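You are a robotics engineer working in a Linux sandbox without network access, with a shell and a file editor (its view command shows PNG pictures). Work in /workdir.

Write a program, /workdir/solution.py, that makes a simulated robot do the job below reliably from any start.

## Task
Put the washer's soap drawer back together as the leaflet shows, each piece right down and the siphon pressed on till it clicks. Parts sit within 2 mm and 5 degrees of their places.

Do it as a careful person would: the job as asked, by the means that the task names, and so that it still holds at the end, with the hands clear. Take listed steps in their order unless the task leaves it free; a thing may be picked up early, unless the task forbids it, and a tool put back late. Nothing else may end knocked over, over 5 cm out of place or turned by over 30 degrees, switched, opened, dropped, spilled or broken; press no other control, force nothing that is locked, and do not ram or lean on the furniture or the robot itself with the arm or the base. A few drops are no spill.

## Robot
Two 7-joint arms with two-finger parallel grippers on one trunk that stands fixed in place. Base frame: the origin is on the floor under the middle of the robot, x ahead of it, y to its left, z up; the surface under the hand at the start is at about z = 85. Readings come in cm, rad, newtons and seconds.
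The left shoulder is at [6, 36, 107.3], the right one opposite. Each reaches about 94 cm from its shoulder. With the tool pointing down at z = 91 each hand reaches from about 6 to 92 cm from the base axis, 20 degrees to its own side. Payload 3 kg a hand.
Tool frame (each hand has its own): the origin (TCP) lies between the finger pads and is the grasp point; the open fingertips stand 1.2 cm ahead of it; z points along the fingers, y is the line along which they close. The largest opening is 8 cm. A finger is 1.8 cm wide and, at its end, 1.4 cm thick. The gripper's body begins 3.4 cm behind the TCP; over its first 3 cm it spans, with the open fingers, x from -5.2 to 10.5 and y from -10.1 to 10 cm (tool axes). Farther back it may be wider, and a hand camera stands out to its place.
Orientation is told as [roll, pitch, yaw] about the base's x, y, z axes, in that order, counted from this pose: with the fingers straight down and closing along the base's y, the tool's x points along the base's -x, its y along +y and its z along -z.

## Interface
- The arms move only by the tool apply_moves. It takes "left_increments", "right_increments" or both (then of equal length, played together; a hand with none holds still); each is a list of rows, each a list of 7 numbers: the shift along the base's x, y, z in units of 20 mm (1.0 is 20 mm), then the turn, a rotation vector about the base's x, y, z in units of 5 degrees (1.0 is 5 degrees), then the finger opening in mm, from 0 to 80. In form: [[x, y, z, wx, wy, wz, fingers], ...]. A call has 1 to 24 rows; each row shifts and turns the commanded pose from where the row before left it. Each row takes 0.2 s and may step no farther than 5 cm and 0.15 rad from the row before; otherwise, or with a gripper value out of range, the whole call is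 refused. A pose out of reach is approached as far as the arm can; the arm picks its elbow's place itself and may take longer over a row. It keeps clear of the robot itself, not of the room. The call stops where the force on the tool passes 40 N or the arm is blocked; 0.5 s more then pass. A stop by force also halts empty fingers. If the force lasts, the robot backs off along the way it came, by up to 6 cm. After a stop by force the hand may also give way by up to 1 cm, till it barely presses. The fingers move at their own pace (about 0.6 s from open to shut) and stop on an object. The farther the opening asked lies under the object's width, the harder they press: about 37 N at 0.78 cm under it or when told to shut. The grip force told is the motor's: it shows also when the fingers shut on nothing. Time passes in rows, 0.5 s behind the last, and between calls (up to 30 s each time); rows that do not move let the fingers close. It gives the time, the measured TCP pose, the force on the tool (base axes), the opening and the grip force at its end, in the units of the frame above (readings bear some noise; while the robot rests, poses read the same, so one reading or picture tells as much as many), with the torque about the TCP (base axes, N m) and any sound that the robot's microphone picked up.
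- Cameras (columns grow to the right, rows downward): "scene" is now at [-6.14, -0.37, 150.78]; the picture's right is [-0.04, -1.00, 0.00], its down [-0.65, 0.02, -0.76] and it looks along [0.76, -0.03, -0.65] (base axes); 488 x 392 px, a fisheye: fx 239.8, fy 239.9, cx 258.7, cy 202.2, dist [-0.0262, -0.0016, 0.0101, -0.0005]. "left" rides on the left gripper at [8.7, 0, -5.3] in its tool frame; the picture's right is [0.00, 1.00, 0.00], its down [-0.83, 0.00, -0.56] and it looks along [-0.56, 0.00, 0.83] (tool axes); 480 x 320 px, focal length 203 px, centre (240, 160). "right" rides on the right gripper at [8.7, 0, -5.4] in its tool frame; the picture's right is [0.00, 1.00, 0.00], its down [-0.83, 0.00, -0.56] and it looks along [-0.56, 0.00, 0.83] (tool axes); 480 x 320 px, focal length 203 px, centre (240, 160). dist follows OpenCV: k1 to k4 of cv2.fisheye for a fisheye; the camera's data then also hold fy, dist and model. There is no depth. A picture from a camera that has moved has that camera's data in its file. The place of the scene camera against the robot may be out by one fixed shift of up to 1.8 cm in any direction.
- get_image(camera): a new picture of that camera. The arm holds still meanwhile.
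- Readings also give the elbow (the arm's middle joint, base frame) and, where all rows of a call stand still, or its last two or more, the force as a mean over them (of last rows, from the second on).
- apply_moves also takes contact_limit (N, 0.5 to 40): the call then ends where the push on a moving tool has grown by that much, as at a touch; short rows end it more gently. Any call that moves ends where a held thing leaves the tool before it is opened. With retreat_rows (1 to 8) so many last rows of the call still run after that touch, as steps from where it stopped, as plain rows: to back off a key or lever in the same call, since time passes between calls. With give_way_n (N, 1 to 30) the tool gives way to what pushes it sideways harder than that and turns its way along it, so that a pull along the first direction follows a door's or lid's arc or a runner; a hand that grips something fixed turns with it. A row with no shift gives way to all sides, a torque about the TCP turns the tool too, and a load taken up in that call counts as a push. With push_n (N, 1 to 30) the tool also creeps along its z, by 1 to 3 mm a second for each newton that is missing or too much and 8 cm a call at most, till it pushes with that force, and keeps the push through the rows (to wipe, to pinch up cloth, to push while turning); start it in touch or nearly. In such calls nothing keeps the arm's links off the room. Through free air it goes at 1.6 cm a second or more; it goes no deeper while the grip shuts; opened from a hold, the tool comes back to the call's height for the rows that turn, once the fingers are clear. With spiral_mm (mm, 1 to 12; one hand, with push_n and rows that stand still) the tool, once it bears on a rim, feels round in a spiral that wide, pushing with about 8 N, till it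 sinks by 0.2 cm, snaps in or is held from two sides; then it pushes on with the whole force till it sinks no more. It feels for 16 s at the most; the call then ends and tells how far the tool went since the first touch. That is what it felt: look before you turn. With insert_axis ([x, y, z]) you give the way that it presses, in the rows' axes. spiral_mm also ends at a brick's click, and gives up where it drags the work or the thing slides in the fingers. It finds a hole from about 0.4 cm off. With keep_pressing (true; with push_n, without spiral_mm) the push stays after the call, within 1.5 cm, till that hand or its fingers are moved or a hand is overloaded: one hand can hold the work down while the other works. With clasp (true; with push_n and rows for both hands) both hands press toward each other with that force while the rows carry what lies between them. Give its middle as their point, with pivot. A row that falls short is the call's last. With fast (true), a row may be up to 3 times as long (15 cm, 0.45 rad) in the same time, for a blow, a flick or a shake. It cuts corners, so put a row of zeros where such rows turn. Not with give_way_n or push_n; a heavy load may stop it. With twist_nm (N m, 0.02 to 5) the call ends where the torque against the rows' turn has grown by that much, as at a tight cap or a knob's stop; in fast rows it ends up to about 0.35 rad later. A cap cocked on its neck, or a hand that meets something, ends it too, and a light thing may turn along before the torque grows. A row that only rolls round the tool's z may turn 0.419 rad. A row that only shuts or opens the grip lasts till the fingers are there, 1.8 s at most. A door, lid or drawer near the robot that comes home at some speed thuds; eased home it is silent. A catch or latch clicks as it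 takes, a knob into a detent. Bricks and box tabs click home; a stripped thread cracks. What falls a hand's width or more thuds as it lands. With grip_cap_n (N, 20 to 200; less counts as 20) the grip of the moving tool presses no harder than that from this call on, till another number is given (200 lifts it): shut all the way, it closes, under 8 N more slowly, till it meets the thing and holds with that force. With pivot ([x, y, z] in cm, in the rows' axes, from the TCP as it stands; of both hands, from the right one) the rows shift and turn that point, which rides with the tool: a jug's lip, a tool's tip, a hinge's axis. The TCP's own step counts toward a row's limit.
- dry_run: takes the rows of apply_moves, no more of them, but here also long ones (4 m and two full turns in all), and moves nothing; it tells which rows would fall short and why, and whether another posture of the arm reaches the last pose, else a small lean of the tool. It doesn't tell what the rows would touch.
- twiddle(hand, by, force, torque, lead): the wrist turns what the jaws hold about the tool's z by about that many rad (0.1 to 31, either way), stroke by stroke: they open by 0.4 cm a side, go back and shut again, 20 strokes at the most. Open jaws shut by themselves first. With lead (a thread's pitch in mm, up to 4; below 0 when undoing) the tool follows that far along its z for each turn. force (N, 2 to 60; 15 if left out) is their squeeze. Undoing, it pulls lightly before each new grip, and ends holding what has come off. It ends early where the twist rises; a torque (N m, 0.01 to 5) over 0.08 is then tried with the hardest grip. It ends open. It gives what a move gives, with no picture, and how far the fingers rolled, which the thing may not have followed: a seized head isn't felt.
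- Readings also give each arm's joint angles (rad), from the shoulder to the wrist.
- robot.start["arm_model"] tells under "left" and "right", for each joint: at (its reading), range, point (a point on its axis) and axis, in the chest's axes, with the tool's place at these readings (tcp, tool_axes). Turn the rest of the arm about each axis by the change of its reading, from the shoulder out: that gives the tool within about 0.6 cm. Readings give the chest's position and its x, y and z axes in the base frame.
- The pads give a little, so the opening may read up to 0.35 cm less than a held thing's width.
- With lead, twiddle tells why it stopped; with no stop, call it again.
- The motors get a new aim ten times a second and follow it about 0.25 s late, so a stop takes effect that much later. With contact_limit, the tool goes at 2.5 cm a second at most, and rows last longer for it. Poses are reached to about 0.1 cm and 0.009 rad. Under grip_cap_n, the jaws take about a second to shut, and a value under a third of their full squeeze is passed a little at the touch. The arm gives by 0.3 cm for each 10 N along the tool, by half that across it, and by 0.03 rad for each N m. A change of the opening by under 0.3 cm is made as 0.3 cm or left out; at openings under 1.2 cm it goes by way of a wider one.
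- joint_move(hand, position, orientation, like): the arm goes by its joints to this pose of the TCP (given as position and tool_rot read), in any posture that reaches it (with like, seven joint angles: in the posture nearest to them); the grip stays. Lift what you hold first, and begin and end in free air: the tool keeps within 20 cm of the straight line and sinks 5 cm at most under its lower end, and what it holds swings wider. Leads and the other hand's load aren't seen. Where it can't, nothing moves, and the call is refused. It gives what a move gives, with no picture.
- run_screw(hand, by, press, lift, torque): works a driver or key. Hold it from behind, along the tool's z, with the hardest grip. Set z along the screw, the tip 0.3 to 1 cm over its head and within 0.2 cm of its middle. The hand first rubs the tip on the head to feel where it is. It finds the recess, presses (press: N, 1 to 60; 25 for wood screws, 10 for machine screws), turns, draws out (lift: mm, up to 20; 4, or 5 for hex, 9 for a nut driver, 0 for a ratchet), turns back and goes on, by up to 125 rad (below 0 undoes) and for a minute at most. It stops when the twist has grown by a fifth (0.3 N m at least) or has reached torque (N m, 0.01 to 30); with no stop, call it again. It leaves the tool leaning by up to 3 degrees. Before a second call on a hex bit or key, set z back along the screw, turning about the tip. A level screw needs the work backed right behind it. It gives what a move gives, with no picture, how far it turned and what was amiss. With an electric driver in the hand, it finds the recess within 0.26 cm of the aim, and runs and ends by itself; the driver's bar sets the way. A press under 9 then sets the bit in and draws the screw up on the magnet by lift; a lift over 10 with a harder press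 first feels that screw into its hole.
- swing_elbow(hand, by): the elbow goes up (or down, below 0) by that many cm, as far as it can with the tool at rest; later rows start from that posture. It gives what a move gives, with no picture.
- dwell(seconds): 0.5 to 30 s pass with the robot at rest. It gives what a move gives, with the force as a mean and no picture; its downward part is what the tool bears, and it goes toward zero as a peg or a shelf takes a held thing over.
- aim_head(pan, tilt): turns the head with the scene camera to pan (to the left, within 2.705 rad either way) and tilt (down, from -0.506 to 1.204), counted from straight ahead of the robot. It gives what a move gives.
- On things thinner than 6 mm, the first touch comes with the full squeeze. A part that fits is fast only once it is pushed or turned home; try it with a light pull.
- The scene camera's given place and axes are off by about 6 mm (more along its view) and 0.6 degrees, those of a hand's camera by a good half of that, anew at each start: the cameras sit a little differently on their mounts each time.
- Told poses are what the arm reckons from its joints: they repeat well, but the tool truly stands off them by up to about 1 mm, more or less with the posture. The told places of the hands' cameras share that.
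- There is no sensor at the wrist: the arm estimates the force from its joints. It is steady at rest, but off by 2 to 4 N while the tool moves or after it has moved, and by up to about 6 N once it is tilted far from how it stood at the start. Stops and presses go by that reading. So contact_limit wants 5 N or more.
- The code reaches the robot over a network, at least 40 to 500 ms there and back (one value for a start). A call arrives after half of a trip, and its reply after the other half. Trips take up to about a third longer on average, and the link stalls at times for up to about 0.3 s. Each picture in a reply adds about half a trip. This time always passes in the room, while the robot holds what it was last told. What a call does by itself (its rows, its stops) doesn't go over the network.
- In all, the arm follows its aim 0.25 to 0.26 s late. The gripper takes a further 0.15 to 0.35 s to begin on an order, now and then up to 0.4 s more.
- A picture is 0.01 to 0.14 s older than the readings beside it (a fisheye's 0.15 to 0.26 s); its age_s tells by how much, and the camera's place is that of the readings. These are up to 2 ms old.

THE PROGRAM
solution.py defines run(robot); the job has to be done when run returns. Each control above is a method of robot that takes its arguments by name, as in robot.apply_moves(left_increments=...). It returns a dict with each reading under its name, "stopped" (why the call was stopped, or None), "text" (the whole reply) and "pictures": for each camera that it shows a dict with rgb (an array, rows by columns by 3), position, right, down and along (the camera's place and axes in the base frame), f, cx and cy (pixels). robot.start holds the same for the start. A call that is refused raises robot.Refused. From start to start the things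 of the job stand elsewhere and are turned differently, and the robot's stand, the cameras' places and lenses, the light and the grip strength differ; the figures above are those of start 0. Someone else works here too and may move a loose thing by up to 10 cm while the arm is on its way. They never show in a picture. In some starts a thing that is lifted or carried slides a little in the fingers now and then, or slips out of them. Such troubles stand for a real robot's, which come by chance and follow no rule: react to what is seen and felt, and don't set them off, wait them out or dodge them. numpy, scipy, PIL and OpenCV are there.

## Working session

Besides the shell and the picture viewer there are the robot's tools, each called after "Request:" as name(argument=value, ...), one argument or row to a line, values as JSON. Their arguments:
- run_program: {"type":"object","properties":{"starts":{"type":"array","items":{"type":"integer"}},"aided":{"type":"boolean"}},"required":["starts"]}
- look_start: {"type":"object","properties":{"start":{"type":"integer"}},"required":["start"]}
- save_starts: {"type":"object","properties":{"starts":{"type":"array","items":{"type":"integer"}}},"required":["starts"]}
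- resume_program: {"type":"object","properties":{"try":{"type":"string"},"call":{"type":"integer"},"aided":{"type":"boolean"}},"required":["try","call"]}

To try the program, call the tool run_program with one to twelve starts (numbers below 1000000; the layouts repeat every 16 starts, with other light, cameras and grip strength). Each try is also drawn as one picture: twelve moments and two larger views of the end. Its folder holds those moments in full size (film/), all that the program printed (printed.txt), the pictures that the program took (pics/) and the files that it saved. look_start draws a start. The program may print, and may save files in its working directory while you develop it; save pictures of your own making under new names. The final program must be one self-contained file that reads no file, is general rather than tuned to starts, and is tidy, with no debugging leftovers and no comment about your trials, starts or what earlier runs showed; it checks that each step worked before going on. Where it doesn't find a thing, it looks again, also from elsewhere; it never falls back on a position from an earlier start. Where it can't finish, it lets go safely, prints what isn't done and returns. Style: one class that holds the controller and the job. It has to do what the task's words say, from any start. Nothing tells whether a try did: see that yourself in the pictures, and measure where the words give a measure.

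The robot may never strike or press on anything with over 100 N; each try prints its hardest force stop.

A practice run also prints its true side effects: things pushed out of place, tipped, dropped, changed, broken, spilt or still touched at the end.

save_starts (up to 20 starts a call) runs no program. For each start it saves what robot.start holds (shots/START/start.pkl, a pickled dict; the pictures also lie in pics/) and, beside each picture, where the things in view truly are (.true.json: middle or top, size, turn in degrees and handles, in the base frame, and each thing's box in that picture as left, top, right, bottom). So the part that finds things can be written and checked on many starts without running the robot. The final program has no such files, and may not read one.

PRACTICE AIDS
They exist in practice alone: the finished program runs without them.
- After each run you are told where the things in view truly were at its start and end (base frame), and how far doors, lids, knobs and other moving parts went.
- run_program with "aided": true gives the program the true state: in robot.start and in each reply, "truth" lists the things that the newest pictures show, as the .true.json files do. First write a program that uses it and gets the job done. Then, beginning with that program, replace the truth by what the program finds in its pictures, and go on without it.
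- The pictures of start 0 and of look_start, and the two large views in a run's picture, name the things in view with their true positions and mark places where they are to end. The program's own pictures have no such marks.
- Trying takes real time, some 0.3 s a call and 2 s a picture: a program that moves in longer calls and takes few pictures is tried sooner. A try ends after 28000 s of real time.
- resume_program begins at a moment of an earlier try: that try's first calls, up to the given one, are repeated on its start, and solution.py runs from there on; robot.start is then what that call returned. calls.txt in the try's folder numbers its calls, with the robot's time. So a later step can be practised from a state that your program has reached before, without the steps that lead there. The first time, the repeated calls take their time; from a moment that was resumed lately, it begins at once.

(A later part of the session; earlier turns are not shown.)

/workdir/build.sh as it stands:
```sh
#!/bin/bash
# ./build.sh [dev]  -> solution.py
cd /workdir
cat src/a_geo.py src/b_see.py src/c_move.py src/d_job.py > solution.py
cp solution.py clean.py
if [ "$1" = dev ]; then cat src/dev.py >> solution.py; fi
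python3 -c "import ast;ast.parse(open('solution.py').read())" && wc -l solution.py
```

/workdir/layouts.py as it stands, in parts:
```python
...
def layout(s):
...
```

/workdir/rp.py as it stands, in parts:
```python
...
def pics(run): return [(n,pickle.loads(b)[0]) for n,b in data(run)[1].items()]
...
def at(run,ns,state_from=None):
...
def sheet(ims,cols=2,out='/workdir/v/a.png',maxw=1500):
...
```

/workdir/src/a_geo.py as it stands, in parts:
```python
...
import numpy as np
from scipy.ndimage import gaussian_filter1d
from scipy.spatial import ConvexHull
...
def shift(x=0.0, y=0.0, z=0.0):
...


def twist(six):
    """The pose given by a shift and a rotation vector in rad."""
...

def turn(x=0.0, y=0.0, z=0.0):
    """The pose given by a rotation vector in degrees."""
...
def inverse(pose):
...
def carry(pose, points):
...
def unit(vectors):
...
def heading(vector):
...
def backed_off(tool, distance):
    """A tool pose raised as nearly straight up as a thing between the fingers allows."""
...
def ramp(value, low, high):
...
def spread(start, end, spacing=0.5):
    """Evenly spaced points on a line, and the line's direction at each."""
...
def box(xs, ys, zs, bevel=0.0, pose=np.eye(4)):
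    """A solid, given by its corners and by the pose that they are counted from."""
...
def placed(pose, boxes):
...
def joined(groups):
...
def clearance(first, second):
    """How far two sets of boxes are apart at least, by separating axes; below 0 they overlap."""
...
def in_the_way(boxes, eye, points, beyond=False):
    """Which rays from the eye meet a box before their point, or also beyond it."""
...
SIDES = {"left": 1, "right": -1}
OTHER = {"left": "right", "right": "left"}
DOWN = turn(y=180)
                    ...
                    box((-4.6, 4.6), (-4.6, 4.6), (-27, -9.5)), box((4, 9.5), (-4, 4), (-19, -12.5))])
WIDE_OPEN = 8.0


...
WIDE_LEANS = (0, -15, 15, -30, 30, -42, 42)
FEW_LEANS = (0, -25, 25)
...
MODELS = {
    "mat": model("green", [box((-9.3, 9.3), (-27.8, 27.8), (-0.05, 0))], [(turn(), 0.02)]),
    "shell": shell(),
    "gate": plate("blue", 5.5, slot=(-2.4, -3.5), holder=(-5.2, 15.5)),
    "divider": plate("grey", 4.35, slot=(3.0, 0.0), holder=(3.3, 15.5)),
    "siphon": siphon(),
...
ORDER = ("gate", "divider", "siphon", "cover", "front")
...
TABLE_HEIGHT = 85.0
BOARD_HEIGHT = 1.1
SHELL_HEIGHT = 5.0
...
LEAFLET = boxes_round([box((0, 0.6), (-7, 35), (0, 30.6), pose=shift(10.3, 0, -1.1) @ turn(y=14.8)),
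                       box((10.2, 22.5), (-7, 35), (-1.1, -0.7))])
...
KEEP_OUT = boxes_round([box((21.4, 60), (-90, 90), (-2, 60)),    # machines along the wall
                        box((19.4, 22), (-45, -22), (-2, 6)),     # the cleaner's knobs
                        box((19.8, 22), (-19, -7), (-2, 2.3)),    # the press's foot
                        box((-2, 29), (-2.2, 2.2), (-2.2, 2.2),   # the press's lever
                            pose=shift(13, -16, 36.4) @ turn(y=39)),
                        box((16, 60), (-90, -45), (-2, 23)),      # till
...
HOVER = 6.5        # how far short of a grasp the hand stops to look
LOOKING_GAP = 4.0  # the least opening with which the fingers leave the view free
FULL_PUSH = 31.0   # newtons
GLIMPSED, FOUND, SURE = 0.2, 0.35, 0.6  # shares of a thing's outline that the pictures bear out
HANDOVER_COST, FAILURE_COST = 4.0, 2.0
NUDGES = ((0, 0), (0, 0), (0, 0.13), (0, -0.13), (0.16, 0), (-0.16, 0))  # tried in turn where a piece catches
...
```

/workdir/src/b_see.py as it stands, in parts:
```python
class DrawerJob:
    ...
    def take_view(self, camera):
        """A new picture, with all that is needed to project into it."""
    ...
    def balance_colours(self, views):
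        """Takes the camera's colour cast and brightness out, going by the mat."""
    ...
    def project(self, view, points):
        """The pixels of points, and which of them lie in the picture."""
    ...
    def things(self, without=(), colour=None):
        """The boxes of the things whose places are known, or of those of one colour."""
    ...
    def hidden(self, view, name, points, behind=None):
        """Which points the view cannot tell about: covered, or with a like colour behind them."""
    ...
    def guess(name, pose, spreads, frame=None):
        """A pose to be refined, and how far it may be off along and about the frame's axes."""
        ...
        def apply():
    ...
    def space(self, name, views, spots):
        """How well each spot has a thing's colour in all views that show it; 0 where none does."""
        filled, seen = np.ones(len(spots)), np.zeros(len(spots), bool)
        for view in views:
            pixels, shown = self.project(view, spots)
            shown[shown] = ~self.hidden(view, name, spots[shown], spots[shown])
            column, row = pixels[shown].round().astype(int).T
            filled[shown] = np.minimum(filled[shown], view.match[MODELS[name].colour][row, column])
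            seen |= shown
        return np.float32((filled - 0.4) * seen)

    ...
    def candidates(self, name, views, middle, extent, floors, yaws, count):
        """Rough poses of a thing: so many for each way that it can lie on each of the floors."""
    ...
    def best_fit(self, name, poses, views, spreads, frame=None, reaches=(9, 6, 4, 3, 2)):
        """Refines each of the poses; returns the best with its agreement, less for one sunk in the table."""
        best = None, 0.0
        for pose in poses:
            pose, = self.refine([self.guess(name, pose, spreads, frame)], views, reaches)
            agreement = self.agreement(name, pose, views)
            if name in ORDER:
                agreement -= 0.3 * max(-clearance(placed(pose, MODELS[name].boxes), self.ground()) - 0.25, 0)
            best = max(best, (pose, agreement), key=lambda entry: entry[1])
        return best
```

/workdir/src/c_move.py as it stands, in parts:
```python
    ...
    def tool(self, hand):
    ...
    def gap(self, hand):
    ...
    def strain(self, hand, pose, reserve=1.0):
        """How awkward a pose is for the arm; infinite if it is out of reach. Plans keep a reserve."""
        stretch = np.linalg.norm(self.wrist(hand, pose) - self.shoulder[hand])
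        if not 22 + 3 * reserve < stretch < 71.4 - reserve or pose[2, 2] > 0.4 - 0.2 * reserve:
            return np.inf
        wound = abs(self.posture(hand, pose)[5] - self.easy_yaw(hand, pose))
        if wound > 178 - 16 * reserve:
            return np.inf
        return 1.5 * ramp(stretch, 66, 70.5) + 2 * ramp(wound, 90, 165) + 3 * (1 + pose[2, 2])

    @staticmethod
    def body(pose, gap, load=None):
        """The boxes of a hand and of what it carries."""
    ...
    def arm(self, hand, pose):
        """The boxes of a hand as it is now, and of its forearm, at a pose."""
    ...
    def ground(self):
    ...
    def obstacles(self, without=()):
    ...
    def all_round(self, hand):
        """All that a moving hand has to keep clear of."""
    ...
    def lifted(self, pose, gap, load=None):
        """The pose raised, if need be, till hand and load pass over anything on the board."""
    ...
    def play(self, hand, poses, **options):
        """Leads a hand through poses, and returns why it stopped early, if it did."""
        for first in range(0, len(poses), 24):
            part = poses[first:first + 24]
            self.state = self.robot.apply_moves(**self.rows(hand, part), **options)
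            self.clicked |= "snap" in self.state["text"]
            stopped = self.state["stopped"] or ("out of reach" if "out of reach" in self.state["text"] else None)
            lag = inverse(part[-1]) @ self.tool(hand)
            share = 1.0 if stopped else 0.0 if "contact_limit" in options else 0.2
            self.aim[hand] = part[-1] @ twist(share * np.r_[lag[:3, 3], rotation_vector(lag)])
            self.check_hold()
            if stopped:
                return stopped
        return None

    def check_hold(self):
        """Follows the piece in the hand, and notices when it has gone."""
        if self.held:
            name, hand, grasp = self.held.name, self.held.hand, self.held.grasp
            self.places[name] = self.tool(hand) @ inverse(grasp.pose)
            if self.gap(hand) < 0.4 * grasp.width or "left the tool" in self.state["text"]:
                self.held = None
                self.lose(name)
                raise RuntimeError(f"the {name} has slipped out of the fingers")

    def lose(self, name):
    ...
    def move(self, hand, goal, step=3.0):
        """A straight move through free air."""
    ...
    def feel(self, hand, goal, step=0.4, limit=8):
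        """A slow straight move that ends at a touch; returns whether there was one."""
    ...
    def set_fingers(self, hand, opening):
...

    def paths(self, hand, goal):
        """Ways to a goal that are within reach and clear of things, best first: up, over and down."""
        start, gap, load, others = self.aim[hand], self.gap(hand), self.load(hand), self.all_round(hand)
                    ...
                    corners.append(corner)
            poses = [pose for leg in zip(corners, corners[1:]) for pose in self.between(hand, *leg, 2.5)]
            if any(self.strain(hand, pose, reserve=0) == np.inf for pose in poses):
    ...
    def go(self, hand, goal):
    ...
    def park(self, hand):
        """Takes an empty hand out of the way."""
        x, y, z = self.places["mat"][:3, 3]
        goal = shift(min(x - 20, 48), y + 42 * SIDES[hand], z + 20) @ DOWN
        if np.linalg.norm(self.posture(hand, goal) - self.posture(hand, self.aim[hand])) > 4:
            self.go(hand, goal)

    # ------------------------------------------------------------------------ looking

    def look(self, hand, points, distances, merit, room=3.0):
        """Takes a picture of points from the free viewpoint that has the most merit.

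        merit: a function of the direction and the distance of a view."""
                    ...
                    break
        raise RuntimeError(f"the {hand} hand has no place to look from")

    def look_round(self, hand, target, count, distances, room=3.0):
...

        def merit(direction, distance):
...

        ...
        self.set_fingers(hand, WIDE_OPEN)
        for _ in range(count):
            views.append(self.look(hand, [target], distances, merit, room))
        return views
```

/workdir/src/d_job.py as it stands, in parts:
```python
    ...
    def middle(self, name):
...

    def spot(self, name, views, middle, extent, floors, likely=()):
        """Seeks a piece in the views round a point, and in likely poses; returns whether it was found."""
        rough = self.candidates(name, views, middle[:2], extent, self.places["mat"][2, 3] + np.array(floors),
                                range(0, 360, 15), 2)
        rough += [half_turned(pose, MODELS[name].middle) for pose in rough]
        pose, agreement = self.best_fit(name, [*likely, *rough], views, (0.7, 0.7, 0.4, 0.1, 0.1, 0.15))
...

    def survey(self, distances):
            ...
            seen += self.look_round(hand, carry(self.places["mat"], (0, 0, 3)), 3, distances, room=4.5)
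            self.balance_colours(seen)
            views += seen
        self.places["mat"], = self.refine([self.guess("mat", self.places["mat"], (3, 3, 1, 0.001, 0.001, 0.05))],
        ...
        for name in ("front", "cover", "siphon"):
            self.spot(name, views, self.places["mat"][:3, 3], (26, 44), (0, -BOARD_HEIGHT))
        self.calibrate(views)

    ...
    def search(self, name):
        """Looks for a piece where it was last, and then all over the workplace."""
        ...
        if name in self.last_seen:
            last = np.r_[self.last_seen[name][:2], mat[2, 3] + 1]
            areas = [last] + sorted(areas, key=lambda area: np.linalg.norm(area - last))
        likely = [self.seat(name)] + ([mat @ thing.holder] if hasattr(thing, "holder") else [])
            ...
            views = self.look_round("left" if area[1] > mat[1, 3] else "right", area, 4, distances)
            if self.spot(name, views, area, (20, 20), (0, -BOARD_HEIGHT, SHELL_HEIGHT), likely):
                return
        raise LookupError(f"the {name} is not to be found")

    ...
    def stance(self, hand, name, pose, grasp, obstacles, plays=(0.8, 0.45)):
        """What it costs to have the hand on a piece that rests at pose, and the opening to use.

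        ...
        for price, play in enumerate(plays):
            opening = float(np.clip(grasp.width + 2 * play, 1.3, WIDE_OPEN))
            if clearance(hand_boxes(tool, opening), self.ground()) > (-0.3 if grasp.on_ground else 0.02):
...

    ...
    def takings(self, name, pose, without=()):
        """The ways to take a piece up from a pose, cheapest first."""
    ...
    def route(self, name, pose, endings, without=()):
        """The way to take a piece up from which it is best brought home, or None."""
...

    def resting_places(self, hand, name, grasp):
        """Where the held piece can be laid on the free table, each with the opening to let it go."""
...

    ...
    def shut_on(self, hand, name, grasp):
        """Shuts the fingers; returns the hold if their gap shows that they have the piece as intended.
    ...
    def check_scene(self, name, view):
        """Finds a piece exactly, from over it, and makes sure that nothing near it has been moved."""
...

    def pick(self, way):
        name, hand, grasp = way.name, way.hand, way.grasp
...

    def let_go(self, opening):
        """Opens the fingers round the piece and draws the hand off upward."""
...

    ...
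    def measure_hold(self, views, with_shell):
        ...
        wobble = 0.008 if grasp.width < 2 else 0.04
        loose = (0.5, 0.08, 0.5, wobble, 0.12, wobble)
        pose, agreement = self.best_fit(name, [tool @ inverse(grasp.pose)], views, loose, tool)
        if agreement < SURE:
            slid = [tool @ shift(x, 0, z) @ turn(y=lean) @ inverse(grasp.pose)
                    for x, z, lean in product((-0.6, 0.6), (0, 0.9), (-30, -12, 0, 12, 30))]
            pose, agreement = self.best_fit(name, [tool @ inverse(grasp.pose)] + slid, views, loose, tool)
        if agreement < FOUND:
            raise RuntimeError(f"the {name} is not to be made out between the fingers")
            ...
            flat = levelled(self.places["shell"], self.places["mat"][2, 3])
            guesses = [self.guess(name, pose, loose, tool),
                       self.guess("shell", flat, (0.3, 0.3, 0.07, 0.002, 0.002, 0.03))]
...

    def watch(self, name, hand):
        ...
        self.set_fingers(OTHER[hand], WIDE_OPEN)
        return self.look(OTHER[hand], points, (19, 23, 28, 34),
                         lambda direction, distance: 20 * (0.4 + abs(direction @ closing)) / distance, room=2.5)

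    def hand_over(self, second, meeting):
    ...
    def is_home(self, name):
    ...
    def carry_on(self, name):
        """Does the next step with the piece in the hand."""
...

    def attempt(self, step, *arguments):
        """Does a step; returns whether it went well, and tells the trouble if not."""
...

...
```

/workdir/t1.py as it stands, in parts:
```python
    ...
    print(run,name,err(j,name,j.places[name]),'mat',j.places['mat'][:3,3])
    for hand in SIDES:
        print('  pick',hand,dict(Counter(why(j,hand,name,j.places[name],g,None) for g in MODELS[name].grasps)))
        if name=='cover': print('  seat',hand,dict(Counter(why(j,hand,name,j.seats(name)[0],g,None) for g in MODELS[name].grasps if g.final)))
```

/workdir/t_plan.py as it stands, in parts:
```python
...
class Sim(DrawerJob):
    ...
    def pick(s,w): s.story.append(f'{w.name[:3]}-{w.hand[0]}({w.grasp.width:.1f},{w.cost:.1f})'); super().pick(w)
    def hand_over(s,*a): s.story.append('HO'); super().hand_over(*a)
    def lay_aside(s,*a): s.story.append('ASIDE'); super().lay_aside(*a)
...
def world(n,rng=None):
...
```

```bash
cd /workdir && cp -r src src_v012 && python3 - <<'E'
import re
def sub(f,a,b,n=1):
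    s=open(f).read()
    assert s.count(a)>=1,(f,a)
    assert n==0 or s.count(a)==n,(f,a,s.count(a))
    open(f,'w').write(s.replace(a,b))
C='src/c_move.py'; D='src/d_job.py'; B='src/b_see.py'; A='src/a_geo.py'

# ---- strain: a wrist close to the shoulder is awkward
sub(C,"""        return 1.5 * ramp(stretch, 66, 70.5) + 2 * ramp(wound, 90, 165) + 3 * (1 + pose[2, 2])
""","""        return (1.5 * ramp(stretch, 66, 70.5) + ramp(stretch, 42, 30) + 2 * ramp(wound, 90, 165)
                + 3 * (1 + pose[2, 2]))
""")

# ---- paths
s=open(C).read()
i=s.index("    def paths(self, hand, goal):"); j=s.index("            poses = [pose for leg in zip(corners")
s=s[:i]+'''    def detours(self, hand, goal):
        """The corners of ways to a goal, up, over and down: the shortest first, but a load is kept
        from over the open shell, out of which it could hardly be picked."""
        start, load, ways = self.aim[hand], self.load(hand), {}
        first, last = (self.lifted(pose, self.gap(hand), load) for pose in (start, goal))
        for back, side, rise in product((0, 7, 14, 22), (0, -7, 7) if load else (0,), (0, 4, 9)):
            beside, lane = shift(y=side) @ last, max(first[0, 3], last[0, 3]) - back
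            drawn = [shift(min(lane - pose[0, 3], 0), 0, rise) @ pose for pose in (first, beside)]
            corners = [start]
            for corner in (first, *drawn, beside, last, goal):
                if not np.allclose(corner, corners[-1], atol=1e-3):
                    corners.append(corner)
            track = np.array([corner[:3, 3] for corner in corners])
            cost = np.linalg.norm(np.diff(track, axis=0), axis=1).sum() + 3 * len(corners)
            for leg in zip(track, track[1:]) if load else ():
                cost += 2.5 * (abs(carry(inverse(self.places["shell"]), spread(*leg)[0])[:, :2]) < (8, 13)).all(1).sum()
            ways[track.round(2).tobytes()] = cost, corners
        return [corners for _, corners in sorted(ways.values(), key=lambda way: way[0])]

    def paths(self, hand, goal):
        """Those ways to a goal that are within reach and clear of things, the roomy ones first."""
        others, narrow = self.all_round(hand), []
        ends = [(pose[:3, 3], clearance(self.arm(hand, pose), others)) for pose in (self.aim[hand], goal)]
        for corners in self.detours(hand, goal) if ends[1][1] > -0.1 else ():
'''+s[j:]
open(C,'w').write(s)

# ---- untwist
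sub(C,'''    # ------------------------------------------------------------------------ looking
''','''    def untwist(self, hand):
        """Brings an arm whose shoulder has wound up back to its first posture, high over the free table."""
        self.park(OTHER[hand])
        x, y, z = self.places["mat"][:3, 3]
        goal = shift(min(x - 18, 52), y + 25 * SIDES[hand], z + 26) @ DOWN
        self.go(hand, goal)
        self.state = self.robot.joint_move(hand=hand, position=goal[:3, 3].tolist(), orientation=[0, 0, 0],
                                           like=self.robot.start[f"{hand}_joint angles"])
        self.aim[hand] = self.tool(hand)
        self.check_hold()

    # ------------------------------------------------------------------------ looking
''')
sub(C,'''        """Takes a picture of points from the free viewpoint that has the most merit.
''','''        """Takes a picture of points from the free viewpoint that has the most merit, if there is one.
''')
sub(C,'''        raise RuntimeError(f"the {hand} hand has no place to look from")
''','''        return None
''')
sub(C,'''        for _ in range(count):
            views.append(self.look(hand, [target], distances, merit, room))
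        return views
''','''        while len(views) < count and (view := self.look(hand, [target], distances, merit, room)):
            views.append(view)
        return views
''')
sub(D,'''        return self.look(OTHER[hand], points, (19, 23, 28, 34),
                         lambda direction, distance: 20 * (0.4 + abs(direction @ closing)) / distance, room=2.5)
''','''        view = self.look(OTHER[hand], points, (19, 23, 28, 34),
                         lambda direction, distance: 20 * (0.4 + abs(direction @ closing)) / distance, room=2.5)
        return view or self.take_view(OTHER[hand])
''')
sub(D,'''            self.balance_colours(seen)
''','''            if len(seen) < 3:
                raise RuntimeError(f"the {hand} hand has no place to look from")
            self.balance_colours(seen)
''')

# ---- meeting places
sub(D,'''        x, y, z = self.places["mat"][:3, 3]
        best, others = (np.inf, None), joined([self.obstacles([name]), self.ground()])
        for rise, yaw, roll in product((12, 17), (0, -25, 25), (0, -40, 40, -90, 90, 180)):
            pose = shift(x - 20, np.clip(0, y - 10, y + 10), z + rise) @ turn(z=yaw) @ turn(y=roll) @ inverse(own)
''','''        x, y, z = self.places["mat"][:3, 3]
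        spot = (max(x - 20, 50), np.clip(0, y - 10, y + 10)) if x > 63 else (54, y - 22)
        best, others = (np.inf, None), joined([self.obstacles([name]), self.ground()])
        for rise, yaw, roll in product((12, 17), (0, -25, 25), (0, -40, 40, -90, 90, 180)):
            pose = shift(*spot, z + rise) @ turn(z=yaw) @ turn(y=roll) @ inverse(own)
''')

# ---- vision: leaflet never counts as a piece; tumbled poses; plausibility
sub(B,'''        """How well each spot has a thing's colour in all views that show it; 0 where none does."""
        filled, seen = np.ones(len(spots)), np.zeros(len(spots), bool)
        for view in views:
            pixels, shown = self.project(view, spots)
            shown[shown] = ~self.hidden(view, name, spots[shown], spots[shown])
''','''        """How well each spot has a thing's colour in all views that show it; 0 where none does."""
        filled, seen = np.ones(len(spots)), np.zeros(len(spots), bool)
        drawings = joined(placed(self.places["mat"], LEAFLET) for _ in self.places.keys() & {"mat"})
        for view in views:
            pixels, shown = self.project(view, spots)
            shown[shown] = ~(self.hidden(view, name, spots[shown], spots[shown])
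                             | in_the_way(drawings, view.told[:3, 3], spots[shown], beyond=True))
''')
sub(B,'''    @staticmethod
    def mismatch(''','''    def tumbled(self, name, views, middle, count=14):
        """Rough poses of a piece that may lean any way: those that best fill what has its colour."""
        thing, cell, shape = MODELS[name], 0.4, np.array([90, 90, 32])
        corner = np.r_[middle[:2] - cell * shape[:2] / 2, TABLE_HEIGHT - 2 * cell]
        spots = corner + cell * np.indices(shape).reshape(3, -1).T
        space = np.where(spots[:, 2] > TABLE_HEIGHT - cell, self.space(name, views, spots), -0.4).reshape(shape)
        centres = np.argsort(-gaussian_filter(space, 2.0), axis=None)[:1200]
        centres = np.column_stack(np.unravel_index(centres, shape))
        padded = np.pad(gaussian_filter(space, 0.6), 24, constant_values=-0.2)
        strides = np.array(padded.strides) // padded.itemsize
        rim = (thing.points - thing.middle)[::len(thing.points) // 50]
        probes = np.vstack([rim - 0.3 * unit(rim), rim + 0.9 * unit(rim)])
        weights, found, poses = np.repeat([1.0, -0.5], len(rim)), [], []
        for rotation in Rotation.random(3000, random_state=0):
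            offsets = np.rint(rotation.apply(probes) / cell).astype(int) @ strides
            scores = padded.take(((centres + 24) @ strides)[:, None] + offsets) @ weights
            found.append((scores.max(), corner + cell * centres[scores.argmax()], rotation))
        for score, centre, rotation in sorted(found, key=lambda entry: -entry[0]):
            pose = twist([*centre, *rotation.as_rotvec()]) @ shift(*-thing.middle)
            if score > 0 and len(poses) < count and all(self.mismatch(name, pose, other) > 2 for other in poses):
                poses.append(pose)
        return poses

    @staticmethod
    def mismatch(''')
sub(A,"from scipy.ndimage import gaussian_filter1d","from scipy.ndimage import gaussian_filter, gaussian_filter1d")
sub(B,'''        """Refines each of the poses; returns the best with its agreement, less for one sunk in the table."""
''','''        """Refines each of the poses, and returns the best with its agreement. That is less for a
        loose piece that would be sunk in the table or hang in the air."""
''')
sub(B,'''            if name in ORDER:
                agreement -= 0.3 * max(-clearance(placed(pose, MODELS[name].boxes), self.ground()) - 0.25, 0)
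''','''            if name in ORDER and not self.held:
                boxes, supports = placed(pose, MODELS[name].boxes), joined([self.ground(), self.things([name])])
                agreement -= 0.3 * max(-clearance(boxes, self.ground()) - 0.25, clearance(boxes, supports) - 0.4, 0)
''')
sub(D,'''            last = np.r_[self.last_seen[name][:2], mat[2, 3] + 1]
''','''            last = np.r_[min(self.last_seen[name][0], mat[0, 3] + 8), self.last_seen[name][1], mat[2, 3] + 1]
''')
sub(D,'''            if self.spot(name, views, area, (20, 20), (0, -BOARD_HEIGHT, SHELL_HEIGHT), likely):
                return
''','''            if len(views) > 1 and self.spot(name, views, area, (20, 20), likely + self.tumbled(name, views, area)):
                return
''')
sub(D,'''    def spot(self, name, views, middle, extent, floors, likely=()):''','''    def spot(self, name, views, middle, extent, likely=()):''')
sub(D,'''        rough = self.candidates(name, views, middle[:2], extent, self.places["mat"][2, 3] + np.array(floors),
                                range(0, 360, 15), 2)
''','''        floors = self.places["mat"][2, 3] - np.array([0, BOARD_HEIGHT])
        rough = self.candidates(name, views, middle[:2], extent, floors, range(0, 360, 15), 2)
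''')
sub(D,"(26, 44), (0, -BOARD_HEIGHT))","(26, 44))")

# ---- hold: firm unless the pictures say that it has slid
sub(D,'''        loose = (0.5, 0.08, 0.5, wobble, 0.12, wobble)
        pose, agreement = self.best_fit(name, [tool @ inverse(grasp.pose)], views, loose, tool)
        if agreement < SURE:
            slid = [tool @ shift(x, 0, z) @ turn(y=lean) @ inverse(grasp.pose)
                    for x, z, lean in product((-0.6, 0.6), (0, 0.9), (-30, -12, 0, 12, 30))]
            pose, agreement = self.best_fit(name, [tool @ inverse(grasp.pose)] + slid, views, loose, tool)
''','''        firm, loose = (0.15, 0.08, 0.15, wobble, 0.006, wobble), (0.5, 0.08, 0.5, wobble, 0.12, wobble)
        pose, agreement = self.best_fit(name, [tool @ inverse(grasp.pose)], views, firm, tool)
        slides = product((0, -0.6, 0.6), (0, 0.9), (0, -12, 12, -30, 30)) if agreement < SURE else [(0, 0, 0)]
        slid, better = self.best_fit(name, [tool @ shift(x, 0, z) @ turn(y=lean) @ inverse(grasp.pose)
                                            for x, z, lean in slides], views, loose, tool)
        pose, agreement, play = (slid, better, loose) if better > agreement + 0.06 else (pose, agreement, firm)
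''')
sub(D,"guesses = [self.guess(name, pose, loose, tool),","guesses = [self.guess(name, pose, play, tool),")
E
./build.sh && python3 t_plan.py 0 16
```

```text
1466 solution.py
0 [55.5 -4. ]  7s gat-l(0.3,0.0) in0.0 div-l(0.3,0.0) in0.0 sip-l(1.8,2.4) HO in0.8 cov-r(0.8,1.7) in2.0 fro-l(1.6,0.2) in1.1 |  OK
1 [80.5  6. ]  4s gat-l(0.3,2.9) in0.2 div-l(0.3,0.4) in0.6 sip-r(1.8,1.4) HO in2.2 cov-r(0.8,0.6) ASIDE cov-l(0.8,1.9) in5.0t7 fro-l(1.6,0.1) in1.2 |  OK
2 [70.5  6. ]  4s gat-l(0.3,0.2) in0.0 div-l(0.3,0.0) in0.0 sip-r(1.8,1.8) HO in1.4 cov-r(0.8,0.0) in1.9t4 fro-l(1.6,0.0) in1.1 |  OK
3 [70.5 -4. ]  4s gat-l(0.3,0.0) in0.1 div-l(0.3,0.2) in0.2 sip-r(6.8,1.4) HO in1.3 cov-r(0.8,0.0) in3.1 fro-l(1.6,0.0) in1.1 |  OK
4 [65.5 -9. ]  6s gat-l(0.3,2.9) in0.2 div-l(0.3,0.2) in0.2 sip-r(1.8,3.4) HO in1.8 cov-r(0.8,0.0) in1.3 fro-l(1.6,0.0) in1.2 |  OK
5 [65.5  6. ]  6s gat-l(0.3,0.0) in0.0 div-l(0.3,0.0) in0.0 sip-r(1.8,2.5) HO in1.0 cov-r(0.8,0.0) in1.3 fro-l(1.6,0.0) in1.1 |  OK
6 [70.5 -4. ]  10s gat-l(0.3,0.0) in0.1 div-l(0.3,1.2) in0.2 sip-r(1.4,4.2) ASIDE sip-l(1.8,2.1) HO in0.7 cov-r(0.8,0.4) in1.3 fro-l(2.5,4.5) in1.2 |  OK
7 [70.5  1. ]  4s gat-l(0.3,0.0) in0.0 div-l(0.3,0.0) in0.0 sip-r(2.3,7.6) HO in1.5 cov-r(0.8,1.2) in1.8t4 fro-l(1.6,0.0) in1.1 |  OK
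8 [70.5  6. ]  4s gat-l(0.3,0.1) in0.5 div-l(0.3,0.0) in0.0 sip-r(1.8,4.4) HO in1.1 cov-r(0.8,0.0) in1.9t4 fro-l(1.6,0.0) in1.1 |  OK
9 [70.5  1. ]  5s gat-l(0.3,0.0) in0.0 div-l(0.3,0.0) in0.0 sip-r(1.8,1.2) HO in1.4 cov-r(5.1,2.2) HO in2.2t4 fro-l(1.6,0.0) in1.1 |  OK
10 [65.5  6. ]  7s gat-l(0.3,0.7) in0.0 fro-l(1.6,0.0) ASIDE div-l(0.3,0.0) in0.0 sip-r(1.8,0.1) HO in1.1 cov-r(0.8,0.0) in1.3 fro-l(1.6,0.4) in1.9 |  OK
11 [60.5  1. ]  5s gat-l(0.3,3.3) in0.6 div-l(0.3,0.0) in0.0 sip-r(1.8,0.1) HO in1.1 cov-r(0.8,0.6) in1.3 fro-l(1.6,0.0) in1.1 |  OK
12 [65.5 -4. ]  7s fro-l(1.6,0.0) ASIDE gat-l(0.3,0.0) in0.0 div-l(0.3,0.0) in0.0 sip-r(6.8,2.5) HO in1.3 cov-r(0.8,0.0) in3.2 fro-l(1.6,0.3) in1.3 |  OK
13 [65.5 -4. ] f[ 3.8 27.5]96 s[  9.1 -10.2]-50 c[ -7.3 -22.2]-175 15s gat-l(0.3,0.0) in0.0 div-l(0.3,0.0) in0.0 | Setback: there is no way to take the siphon. Giving up: there is no way to take the siphon. FAIL
14 [70.5 -4. ]  5s gat-l(0.3,0.0) in0.1 div-l(0.3,0.2) in0.2 sip-r(1.8,1.5) HO in1.3 cov-r(0.8,0.0) in1.3 fro-l(1.6,0.1) in1.1 |  OK
15 [65.5  1. ]  8s fro-l(1.6,0.9) ASIDE gat-l(0.3,0.0) in0.0 div-l(0.3,0.0) in0.0 sip-l(1.8,2.0) HO in0.9 cov-r(0.8,0.6) in1.3 fro-l(1.6,0.3) in1.8 |  OK
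```

```bash
cd /workdir && cat > ed.py <<'E'
def sub(f,a,b,n=1):
    s=open(f).read()
    assert s.count(a)>=1,(f,a)
    assert n==0 or s.count(a)==n,(f,a,s.count(a))
    open(f,'w').write(s.replace(a,b))
def between(f,a,b,new):
    s=open(f).read(); i=s.index(a); j=s.index(b,i)
    open(f,'w').write(s[:i]+new+s[j:])
C='src/c_move.py'; D='src/d_job.py'; B='src/b_see.py'; A='src/a_geo.py'; V='src/dev.py'
E
python3 - <<'E'
from ed import *
sub(A,"WIDE_OPEN = 8.0\n","WIDE_OPEN, NEARLY_SHUT = 8.0, 1.3\nFINGERTIPS = box((-0.9, 0.9), (-2.1, 2.1), (0, 1.2))[0]\n")
sub(D,"np.clip(grasp.width + 2 * play, 1.3, WIDE_OPEN)","np.clip(grasp.width + 2 * play, NEARLY_SHUT, WIDE_OPEN)")
sub(D,'''    def resting_places(''','''    def touches(self, name, ahead):
        """Where the fingertips can slide a piece along a level direction: behind it, or pressed on it."""
        pose, middle = self.places[name], self.middle(name)
        corners = carry(pose, MODELS[name].corners) - middle
        height = np.ptp(corners[:, 2])
        for yaw, lean, roll in product(range(0, 360, 90), WIDE_LEANS, FEW_LEANS):
            tool = turn(z=heading(ahead) + yaw) @ turn(x=roll) @ turn(y=lean) @ DOWN
            tool = shift(*-carry(tool, FINGERTIPS).mean(0)) @ tool
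            tips = carry(tool, FINGERTIPS)
            behind = ((corners @ ahead).min() - (tips @ ahead).max() - 0.6) * ahead + (0.35 - height) * Z
            for offset, pressed in ((behind, False), (0, True)):
                if (height < 3 and name != "siphon" and not roll) if pressed else height > 0.8:
                    spot = middle + offset + (corners[:, 2].max() - tips[:, 2].min()) * Z
                    yield Record(pose=inverse(pose) @ shift(*spot) @ tool, width=0.0, on_ground=pressed)

    def sliding(self, name):
        """A way to slide a piece to where it has more room and is nearer to the robot, or None."""
        pose, boxes, obstacles, slides = self.places[name], MODELS[name].boxes, self.obstacles([name]), []
        barriers = joined([obstacles, placed(shift(z=-0.5), self.ground())])
        least = min(clearance(placed(pose, boxes), barriers) - 0.1, 0.2)
        for angle, length in product(range(0, 360, 30), (4, 8)):
            slide = carry(turn(z=angle), length * X)
            on_the_way = [placed(shift(*share * slide) @ pose, boxes) for share in (0.2, 0.4, 0.7, 1)]
            if clearance(joined(on_the_way), barriers) > least:
                room = min(clearance(on_the_way[-1], obstacles), 8)
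                slides.append((0.2 * slide[0] - room + FAILURE_COST * self.failed.count((name, angle)), angle, slide))
        for _, angle, slide in sorted(slides, key=lambda entry: entry[0]):
            best = np.inf, None
            for touch, hand in product(self.touches(name, unit(slide)), SIDES):
                cost = self.stance(hand, name, pose, touch, obstacles if touch.on_ground else self.obstacles(), (0,))[0]
                for share in (0.5, 1):
                    if cost < best[0]:
                        cost = max(cost, self.stance(hand, name, shift(*share * slide) @ pose, touch, obstacles, (0,))[0])
                if cost < best[0]:
                    best = cost, Record(name=name, hand=hand, grasp=touch, opening=NEARLY_SHUT, slide=slide, angle=angle)
            if best[1]:
                return best[1]
        return None

    def resting_places(''')
between(D,"    def pick(self, way):","    def let_go(",'''    def reach_for(self, way):
        """Lowers the fingers to a piece, after a last look at it; returns whether they got there."""
        name, hand, grasp = way.name, way.hand, way.grasp
        self.park(OTHER[hand])
        self.set_fingers(hand, max(way.opening, LOOKING_GAP))
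        self.go(hand, backed_off(self.places[name] @ grasp.pose, HOVER))
        self.check_scene(name, self.take_view(hand))
        goal = self.places[name] @ grasp.pose
        self.set_fingers(hand, way.opening)
        self.move(hand, backed_off(goal, HOVER - 1))
        if not self.feel(hand, backed_off(goal, 1.5), step=0.5):
            self.feel(hand, backed_off(goal, -0.3 * grasp.on_ground), step=0.3)
        return np.linalg.norm((self.tool(hand) - goal)[:3, 3]) < 0.5

    def pick(self, way):
        name, hand, grasp = way.name, way.hand, way.grasp
        self.failed.append((hand, id(grasp)))
        if self.reach_for(way):
            self.held = self.shut_on(hand, name, grasp)
        if not self.held:
            self.set_fingers(hand, way.opening)
            self.move(hand, backed_off(self.aim[hand], HOVER))
            self.lose(name)
            raise RuntimeError(f"the fingers missed the {name}")
        self.failed.pop()
        self.move(hand, self.lifted(self.aim[hand], self.gap(hand), self.held), step=1.5)

    def slide(self, way):
        """Pushes or drags a piece a short way over the table. Where it ends has to be seen anew."""
        name, hand = way.name, way.hand
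        self.failed.append((name, way.angle))
        if self.reach_for(way):
            guard = {"push_n": 8} if way.grasp.on_ground else {"contact_limit": 12}
            self.play(hand, self.between(hand, self.aim[hand], shift(*way.slide) @ self.aim[hand], 0.4), **guard)
            self.places[name] = shift(*way.slide) @ self.places[name]
        self.move(hand, backed_off(self.aim[hand], HOVER), step=1.5)
        self.lose(name)

''')
between(D,"        if self.held:\n            return self.carry_on(name)","    def attempt(",'''        for hand in SIDES:
            if abs(self.state[f"{hand}_joint angles"][0]) > WOUND_SHOULDER:
                return self.untwist(hand)
        if self.held:
            return self.carry_on(name)
        for piece in ORDER:
            if piece not in self.places:
                return self.search(piece)
        if self.is_home(name):
            return self.done.append(name)
        endings = self.endings(name)
        way = self.route(name, self.places[name], endings)
        return self.pick(way) if way else self.make_room(name, endings)

    def make_room(self, name, endings):
        """Takes up a piece that is in the way, or else the piece itself, or else slides it."""
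        blocking = [piece for piece in ORDER if piece not in (name, *self.done)
                    and self.route(name, self.places[name], endings, without=[piece])]
        for piece in blocking + [name]:
            if ways := self.takings(piece, self.places[piece]):
                return self.pick(ways[0])
        for piece in [name] + blocking:
            if way := self.sliding(piece):
                return self.slide(way)
        self.reserve /= 3
        self.lose(name)
        raise (RuntimeError if self.reserve > 0.1 else LookupError)(f"there is no way to take the {name}")

''')
sub(A,"FULL_PUSH = 31.0   # newtons\n","FULL_PUSH = 31.0   # newtons\nWOUND_SHOULDER = 1.65  # rad of the first joint, past which the arm would soon meet its stop\n")
sub('t_plan.py',"    def hand_over(s,*a)","    def slide(s,w):\n        s.story.append(f'SLIDE-{w.name[:3]}-{w.hand[0]}({w.angle},{np.linalg.norm(w.slide):.0f},{\"top\" if w.grasp.on_ground else \"side\"})'); super().slide(w); s.world[w.name]=shift(*w.slide)@s.world[w.name]\n    def hand_over(s,*a)")
E
./build.sh && (python3 t_plan.py 13 14; python3 t_plan.py 16 60 | grep "SLIDE\|FAIL\|Setback" | cut -c1-330) & (sleep 2; cd /workdir; python3 t_plan.py 60 104 | grep "SLIDE\|FAIL\|Setback" | cut -c1-330); wait
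```

```text
1531 solution.py
13 [65.5 -4. ] f[ 3.8 27.5]96 s[  9.1 -10.2]-50 c[ -7.3 -22.2]-175 18s gat-l(0.3,0.0) in0.0 div-l(0.3,0.0) in0.0 | Setback: there is no way to take the siphon. Giving up: there is no way to take the siphon. FAIL
61 [65.5 -4. ] f[ 1.1 18.9]-1 s[  2.6 -28.4]-60 c[ 12.  -15.8]69 9s gat-l(0.3,2.6) in0.0 fro-l(1.6,0.4) ASIDE div-l(0.3,0.0) in0.0 sip-r(1.8,0.6) HO in1.4 SLIDE-cov-r(90,4,side) | Setback: there is no way to take the cover. Giving up: there is no way to take the cover. FAIL
69 [65.5  6. ] f[-1.7 19. ]3 s[ 15.  -12.7]-114 c[  4.9 -18.2]-106 11s fro-l(1.6,0.0) ASIDE gat-l(0.3,0.0) in0.0 div-l(0.3,0.0) in0.0 | Setback: there is no way to take the siphon. Giving up: there is no way to take the siphon. FAIL
82 [70.5  6. ] f[ 6.  25.7]78 s[ -4.  -23.6]-17 c[ 11.6 -23.9]-22 9s gat-l(0.3,0.0) in0.0 div-l(0.3,0.9) in0.0 sip-r(1.8,0.1) HO in1.2 SLIDE-cov-r(90,4,side) SLIDE-cov-r(90,4,side) | Setback: there is no way to take the cover. Giving up: there is no way to take the cover. FAIL
86 [70.5 -4. ] f[-1.5 27.7]-141 s[ 16.5 -16.2]-97 c[  1.3 -21.8]180 7s gat-l(0.3,0.0) in0.1 div-l(0.3,0.2) in0.2 SLIDE-sip-r(90,4,side) | Setback: there is no way to take the siphon. Giving up: there is no way to take the siphon. FAIL
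94 [70.5 -4. ] f[-8.6 26.7]-178 s[ 14.6 -13. ]-69 c[  1.5 -22.6]-108 6s gat-l(0.3,0.0) in0.1 div-l(0.3,0.2) in0.2 | Setback: there is no way to take the siphon. Giving up: there is no way to take the siphon. FAIL
97 [80.5  6. ] f[ 0.7 27.1]61 s[ 15.6 -29.8]98 c[ -1.  -17.4]20 2s gat-l(0.3,0.2) in0.2 div-l(0.3,0.4) in0.6 SLIDE-sip-r(60,4,side) | Setback: there is no way to take the siphon. Giving up: there is no way to take the siphon. FAIL
102 [70.5 -4. ] f[-5.9 23. ]167 s[ -3.5 -27.7]124 c[  9.6 -21.5]-3 9s gat-l(0.3,0.0) in0.1 div-l(0.3,0.2) in0.2 sip-r(1.8,0.0) HO in2.0 | Setback: there is no way to take the cover. Giving up: there is no way to take the cover. FAIL
18 [70.5  6. ] f[-0.  21.2]171 s[ 14.5 -11.3]-19 c[ -7.3 -25.3]-95 7s gat-l(0.3,0.0) in0.0 div-l(0.3,0.6) in0.0 | Setback: there is no way to take the siphon. Giving up: there is no way to take the siphon. FAIL
27 [60.5  1. ] f[-10.8  15.2]105 s[14.  -9.6]5 c[ 10.8 -23.9]66 20s gat-l(0.3,0.0) in0.0 div-l(0.3,0.0) in0.0 | Setback: there is no way to take the siphon. Giving up: there is no way to take the siphon. FAIL
28 [65.5 -4. ] f[ 3.5 26.2]-85 s[ 13.7 -10. ]-168 c[ -9.3 -29.2]118 13s gat-l(0.3,0.0) in0.0 div-l(0.3,0.9) in0.2 | Setback: there is no way to take the siphon. Giving up: there is no way to take the siphon. FAIL
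33 [80.5  6. ] f[ 2.1 24.9]7 s[ -8.1 -10.3]107 c[  1.6 -23.5]144 12s gat-l(0.3,0.2) in0.2 div-l(0.3,0.4) in0.6 sip-l(6.8,1.6) HO in1.3 cov-r(0.8,0.0) ASIDE cov-l(0.8,5.1) cov-l(0.8,3.6) cov-l(0.8,7.1) cov-l(0.8,5.6) cov-l(0.8,9.1) cov-l(0.8,7.6) cov-l(0.8,11.1) cov-l(0.8,9.6) cov-l(0.8,13.1) cov-l(0.8,11.6) cov-l(0.8,15.1) cov- 
34 [70.5  6. ] f[-10.9  26. ]87 s[ 13.8 -11.1]-172 c[  4.3 -22.7]-76 12s gat-l(0.3,0.0) in0.0 div-l(0.3,0.0) in0.0 sip-r(1.4,5.4) ASIDE sip-r(1.8,0.8) HO in1.4 cov-r(0.8,0.0) in1.9t4 fro-l(1.6,0.0) in1.8 | Setback: there is no way to take the siphon. OK
35 [70.5 -4. ]  6s gat-l(0.3,0.0) in0.1 div-l(0.3,1.5) in0.2 sip-r(1.8,2.0) HO in2.1 SLIDE-cov-r(270,4,top) cov-r(3.3,1.6) ASIDE cov-r(0.8,0.4) in1.3 fro-l(1.6,0.6) in1.8 |  OK
46 [70.5 -4. ] f[-0.4 26.9]31 s[ 10.2 -11.5]180 c[  3.8 -18.4]-176 15s gat-l(0.3,0.0) in0.1 div-l(0.3,0.2) in0.2 sip-r(2.3,6.6) ASIDE sip-l(1.8,2.0) HO in0.7 cov-r(0.8,1.3) in1.3 fro-l(1.6,0.0) in1.1 | Setback: there is no way to take the siphon. OK
49 [80.5  6. ] f[-4.8 21.5]141 s[11.  -9.1]-177 c[  3.7 -20.2]5 2s gat-l(0.3,0.2) in0.2 div-l(0.3,0.3) in1.3 | Setback: there is no way to take the siphon. Giving up: there is no way to take the siphon. FAIL
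51 [70.5 -4. ] f[ 2.7 23.7]152 s[ 15.5 -17.8]-95 c[  0.8 -16.4]-75 8s gat-l(0.3,0.0) in0.1 div-l(0.3,0.2) in0.2 SLIDE-sip-r(90,4,side) | Setback: there is no way to take the siphon. Giving up: there is no way to take the siphon. FAIL
56 [70.5  6. ]  4s gat-l(0.3,0.0) in0.0 div-l(0.3,1.5) in0.0 sip-r(1.8,1.9) HO in1.4 SLIDE-cov-r(240,8,top) cov-r(0.8,0.0) in1.9t4 fro-l(1.6,0.0) in1.8 |  OK
57 [70.5  1. ] f[ 2.5 27.4]-148 s[ 14.3 -12. ]-90 c[  1.6 -19.8]85 6s gat-l(0.3,0.0) in0.0 div-l(0.3,0.0) in0.0 | Setback: there is no way to take the siphon. Giving up: there is no way to take the siphon. FAIL
```

```bash
cd /workdir && cat t_why.py; ls runs/012_start6 runs/012_start6/film | head -40; python3 - <<'E'
from layouts import layout
import numpy as np
for n in range(16):
    T=layout(n); b=np.array(T['shell']['centre'][:2])+[0,1.2]
    print(n,b,' '.join(f"{k[0]}{np.round(np.array(T[k]['centre'][:2])-b,1)}" for k in('front','siphon','cover')))
E
```

```text
from t_plan import *
from collections import Counter
def parts(j,hand,without):
    m=j.places['mat']; o=OTHER[hand]
    d=dict(leaflet=placed(m,LEAFLET),holders=placed(m,HOLDERS),**{f'keep{i}':placed(m,(KEEP_OUT[0][i:i+1],KEEP_OUT[1][i:i+1])) for i in range(len(KEEP_OUT[0]))})
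    d.update({n:placed(p,MODELS[n].boxes) for n,p in j.places.items() if n not in('mat',*without)})
    return d
def worst(b,d): return min((round(float(clearance(b,v)),1),k) for k,v in d.items())
def why(j,hand,name,pose,grasp,play=.45):
    tool=pose@grasp.pose
    if tool[2,2]>=-0.6: return 'tilt'
    if j.strain(hand,tool)==np.inf: return 'strain'
    hv=backed_off(tool,HOVER); above=[hv,j.lifted(hv,grasp.width),j.lifted(tool,grasp.width,Record(name=name,grasp=grasp))]
    if max(j.strain(hand,o) for o in above)==np.inf: return 'above'
    op=min(grasp.width+2*play,8); g=clearance(hand_boxes(tool,op),j.ground())
    if g<=(-0.3 if grasp.on_ground else .02): return 'ground'
    d=parts(j,hand,[name])
    r=worst(joined(hand_boxes(backed_off(tool,b),op) for b in(0,1.5,3.5)),d)
    if r[0]<.15: return f'{r[1]} {r[0]}'
    r=worst(joined([hand_boxes(o,max(grasp.width+1.6,4)) for o in above]+[j.forearm(hand,o) for o in(tool,above[-1])]),d)
    if r[0]<.15: return f'over {r[1]} {r[0]}'
    return 'ok'
def short(it):
    d={}
    for w in it:
        k,_,v=w.rpartition(' ') if ' ' in w else (w,'','0'); n,b=d.get(k,(0,-99)); d[k]=(n+1,max(b,float(v)))
    return d
class Why(Sim):
    told=told2=0
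    def go(s,hand,goal):
        if not s.travel(hand,goal):
            if s.told2<1:
                s.told2+=1; l=s.load(hand); d=parts(s,hand,[l.name] if l else []); d['ground']=s.ground(); d['arm']=s.arm(OTHER[hand],s.tool(OTHER[hand]))
                a,b=s.lifted(s.aim[hand],s.gap(hand),l),s.lifted(goal,s.gap(hand),l)
                print('NOWAY',hand,s.posture(hand,s.aim[hand]),'->',s.posture(hand,goal),file=sys.stderr)
                for p in [s.aim[hand],a]+s.between(hand,a,b,8)+[goal]: print('   ',s.posture(hand,p),'%.1f'%s.strain(hand,p,0),worst(s.arm(hand,p),d),file=sys.stderr)
            raise RuntimeError('no free way')
    def route(s,name,pose,endings,without=()):
        w=super().route(name,pose,endings,without)
        if not w and not without and s.told<1 and not s.held and (not s.takings(name,pose) and name not in('gate','divider') or not(endings['left'] or endings['right'])):
            s.told+=1
            for h in SIDES:
                print('NOROUTE',name,h,'pick',short(why(s,h,name,pose,g) for g in MODELS[name].grasps),file=sys.stderr)
                if not endings[h]: print('    seat',dict(Counter(why(s,h,name,s.seat(name),g,.25) for g in MODELS[name].grasps if g.final)),file=sys.stderr)
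        return w
clean.STEPS_PER_PIECE=7
for n in map(int,sys.argv[1:]):
    W=world(n,np.random.default_rng(n) if n>=16 else None); j=Why(Bot(n%16)); j.setup(W); print('==',n,file=sys.stderr)
    with contextlib.redirect_stdout(io.StringIO()): j.run()
runs/012_start6:
calls.txt
dev.txt
film
film.png
log.pkl
pics
printed.txt
snaps.pkl
solution.py

runs/012_start6/film:
00_0s.png
01_11s.png
02_33s.png
03_56s.png
04_72s.png
05_90s.png
06_143s.png
07_170s.png
08_205s.png
09_245s.png
10_294s.png
11_328s.png
0 [55.5 -4. ] f[-5.6 23.7] s[ -2.2 -21. ] c[ 10.7 -27.9]
1 [80.5  6. ] f[ 0.8 22.7] s[  1.  -26.8] c[ -5.3 -17.9]
2 [70.5  6. ] f[ 2.  22.9] s[  8.4 -10.5] c[ -6.4 -28.9]
3 [70.5 -4. ] f[-8.2 24.7] s[ 16.8 -23.5] c[ -7.2 -27.2]
4 [65.5 -9. ] f[-10.8  19. ] s[  8.1 -15.4] c[ -0.7 -26.1]
5 [65.5  6. ] f[-5.5 22.4] s[  2.2 -15.4] c[ -1.2 -28.2]
6 [70.5 -4. ] f[ 5.2 25.7] s[ 15.  -13.4] c[ -2.3 -27.3]
7 [70.5  1. ] f[-6.4 22.8] s[ 11.6 -20.3] c[  2.  -21.5]
8 [70.5  6. ] f[-0.5 23. ] s[  9.  -16.2] c[ -7.6 -18.3]
9 [70.5  1. ] f[-4.  24.3] s[ -9.1 -21.3] c[ 10.1 -20.7]
10 [65.5  6. ] f[-2.9 20.1] s[  2.1 -22.4] c[ -8.5 -22.8]
11 [60.5  1. ] f[ 0.2 20.8] s[  1.2 -26.1] c[ -5.8 -18.4]
12 [65.5 -4. ] f[-0.1 12.4] s[  6.  -14.6] c[ -3.2 -26.1]
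13 [65.5 -4. ] f[ 3.8 27.5] s[  9.1 -10.2] c[ -7.3 -22.2]
14 [70.5 -4. ] f[-6.8 22.2] s[  8.8 -22.2] c[ -7.6 -20.4]
15 [65.5  1. ] f[-4.1 18.5] s[ -4.6 -16.2] c[  4.8 -28.7]
```

Request:
look_start(
  start=6,
)

```text
time: 0.0
left_position: [47.79, 21.65, 118.46]
left_tool_rot: [0.0, 0.0, 0.0]
left_force: [0.0, 0.0, 0.0]
left_torque: [0.0, 0.0, 0.0]
left_finger_gap: 8.01
left_grip_force: 0.1
left_joint angles: [0.155, -0.379, 0.148, 2.171, 0.056, 1.347, 0.281]
left_elbow: [1.7, 35.39, 139.71]
right_position: [54.58, -28.35, 119.59]
right_tool_rot: [0.0, 0.0, 0.001]
right_force: [0.0, 0.0, 0.0]
right_torque: [0.0, 0.0, 0.0]
right_finger_gap: 8.01
right_grip_force: 0.1
right_joint angles: [0.079, -0.222, 0.07, 1.995, 0.016, 1.37, 0.143]
right_elbow: [7.01, -35.3, 139.9]
chest position: [0.02, -0.0, 107.31]
chest axes: [[1.0, 0.0, 0.0], [0.0, 1.0, 0.0], [0.0, 0.0, 1.0]]
head pan, tilt: [-0.056, 0.658]
pictures: runs/013_start6/pics/000_scene.png, runs/013_start6/pics/000_right.png, runs/013_start6/pics/000_left.png
```

```bash
cd /workdir && cat > t_env.py <<'E'
from rp import *
import sys
def wire(j,v,im,boxes,sc,col):
    for f,h in zip(*boxes):
        c=carry(f,np.array(list(product((-1,1),repeat=3)))*h)
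        for a in range(8):
            for b in (1,2,4):
                if not a&b:
                    p=np.linspace(c[a],c[a|b],60); q,ok=j.project(v,p)
                    for k in range(59):
                        if ok[k] and ok[k+1]: cv2.line(im,tuple(np.int32((q[k]+.5)*sc)),tuple(np.int32((q[k+1]+.5)*sc)),col,1,cv2.LINE_AA)
if __name__=='__main__':
    run=(int(sys.argv[1]),int(sys.argv[2])); print(pics(run)[:20])
    ns=list(map(int,sys.argv[3:]))
    j,vs=at(run,ns,state_from=pics(run)[14][0]); ims=[]
    for v in vs:
        im=cv2.resize(np.ascontiguousarray(v.picture['rgb'][...,::-1]),None,fx=2,fy=2,interpolation=cv2.INTER_CUBIC)
        wire(j,v,im,placed(j.places['mat'],KEEP_OUT),2,(0,0,255)); wire(j,v,im,placed(j.places['mat'],LEAFLET),2,(0,255,0))
        if v.camera!='scene': im=np.ascontiguousarray(im[::-1,::-1])
        ims.append(im)
    sheet(ims,2,maxw=1900)
E
python3 t_env.py 12 6 7
```

```text
[(7, 'scene'), (12, 'left'), (15, 'left'), (19, 'left'), (22, 'left'), (26, 'left'), (29, 'left'), (34, 'right'), (37, 'right'), (41, 'right'), (44, 'right'), (47, 'right'), (51, 'right'), (58, 'left'), (73, 'right'), (74, 'left'), (76, 'right'), (77, 'left'), (83, 'left'), (84, 'right')]
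```

```bash
cd /workdir && python3 t_env.py 12 6 7 34 37 41 >/dev/null
```

```text
(no output)
```

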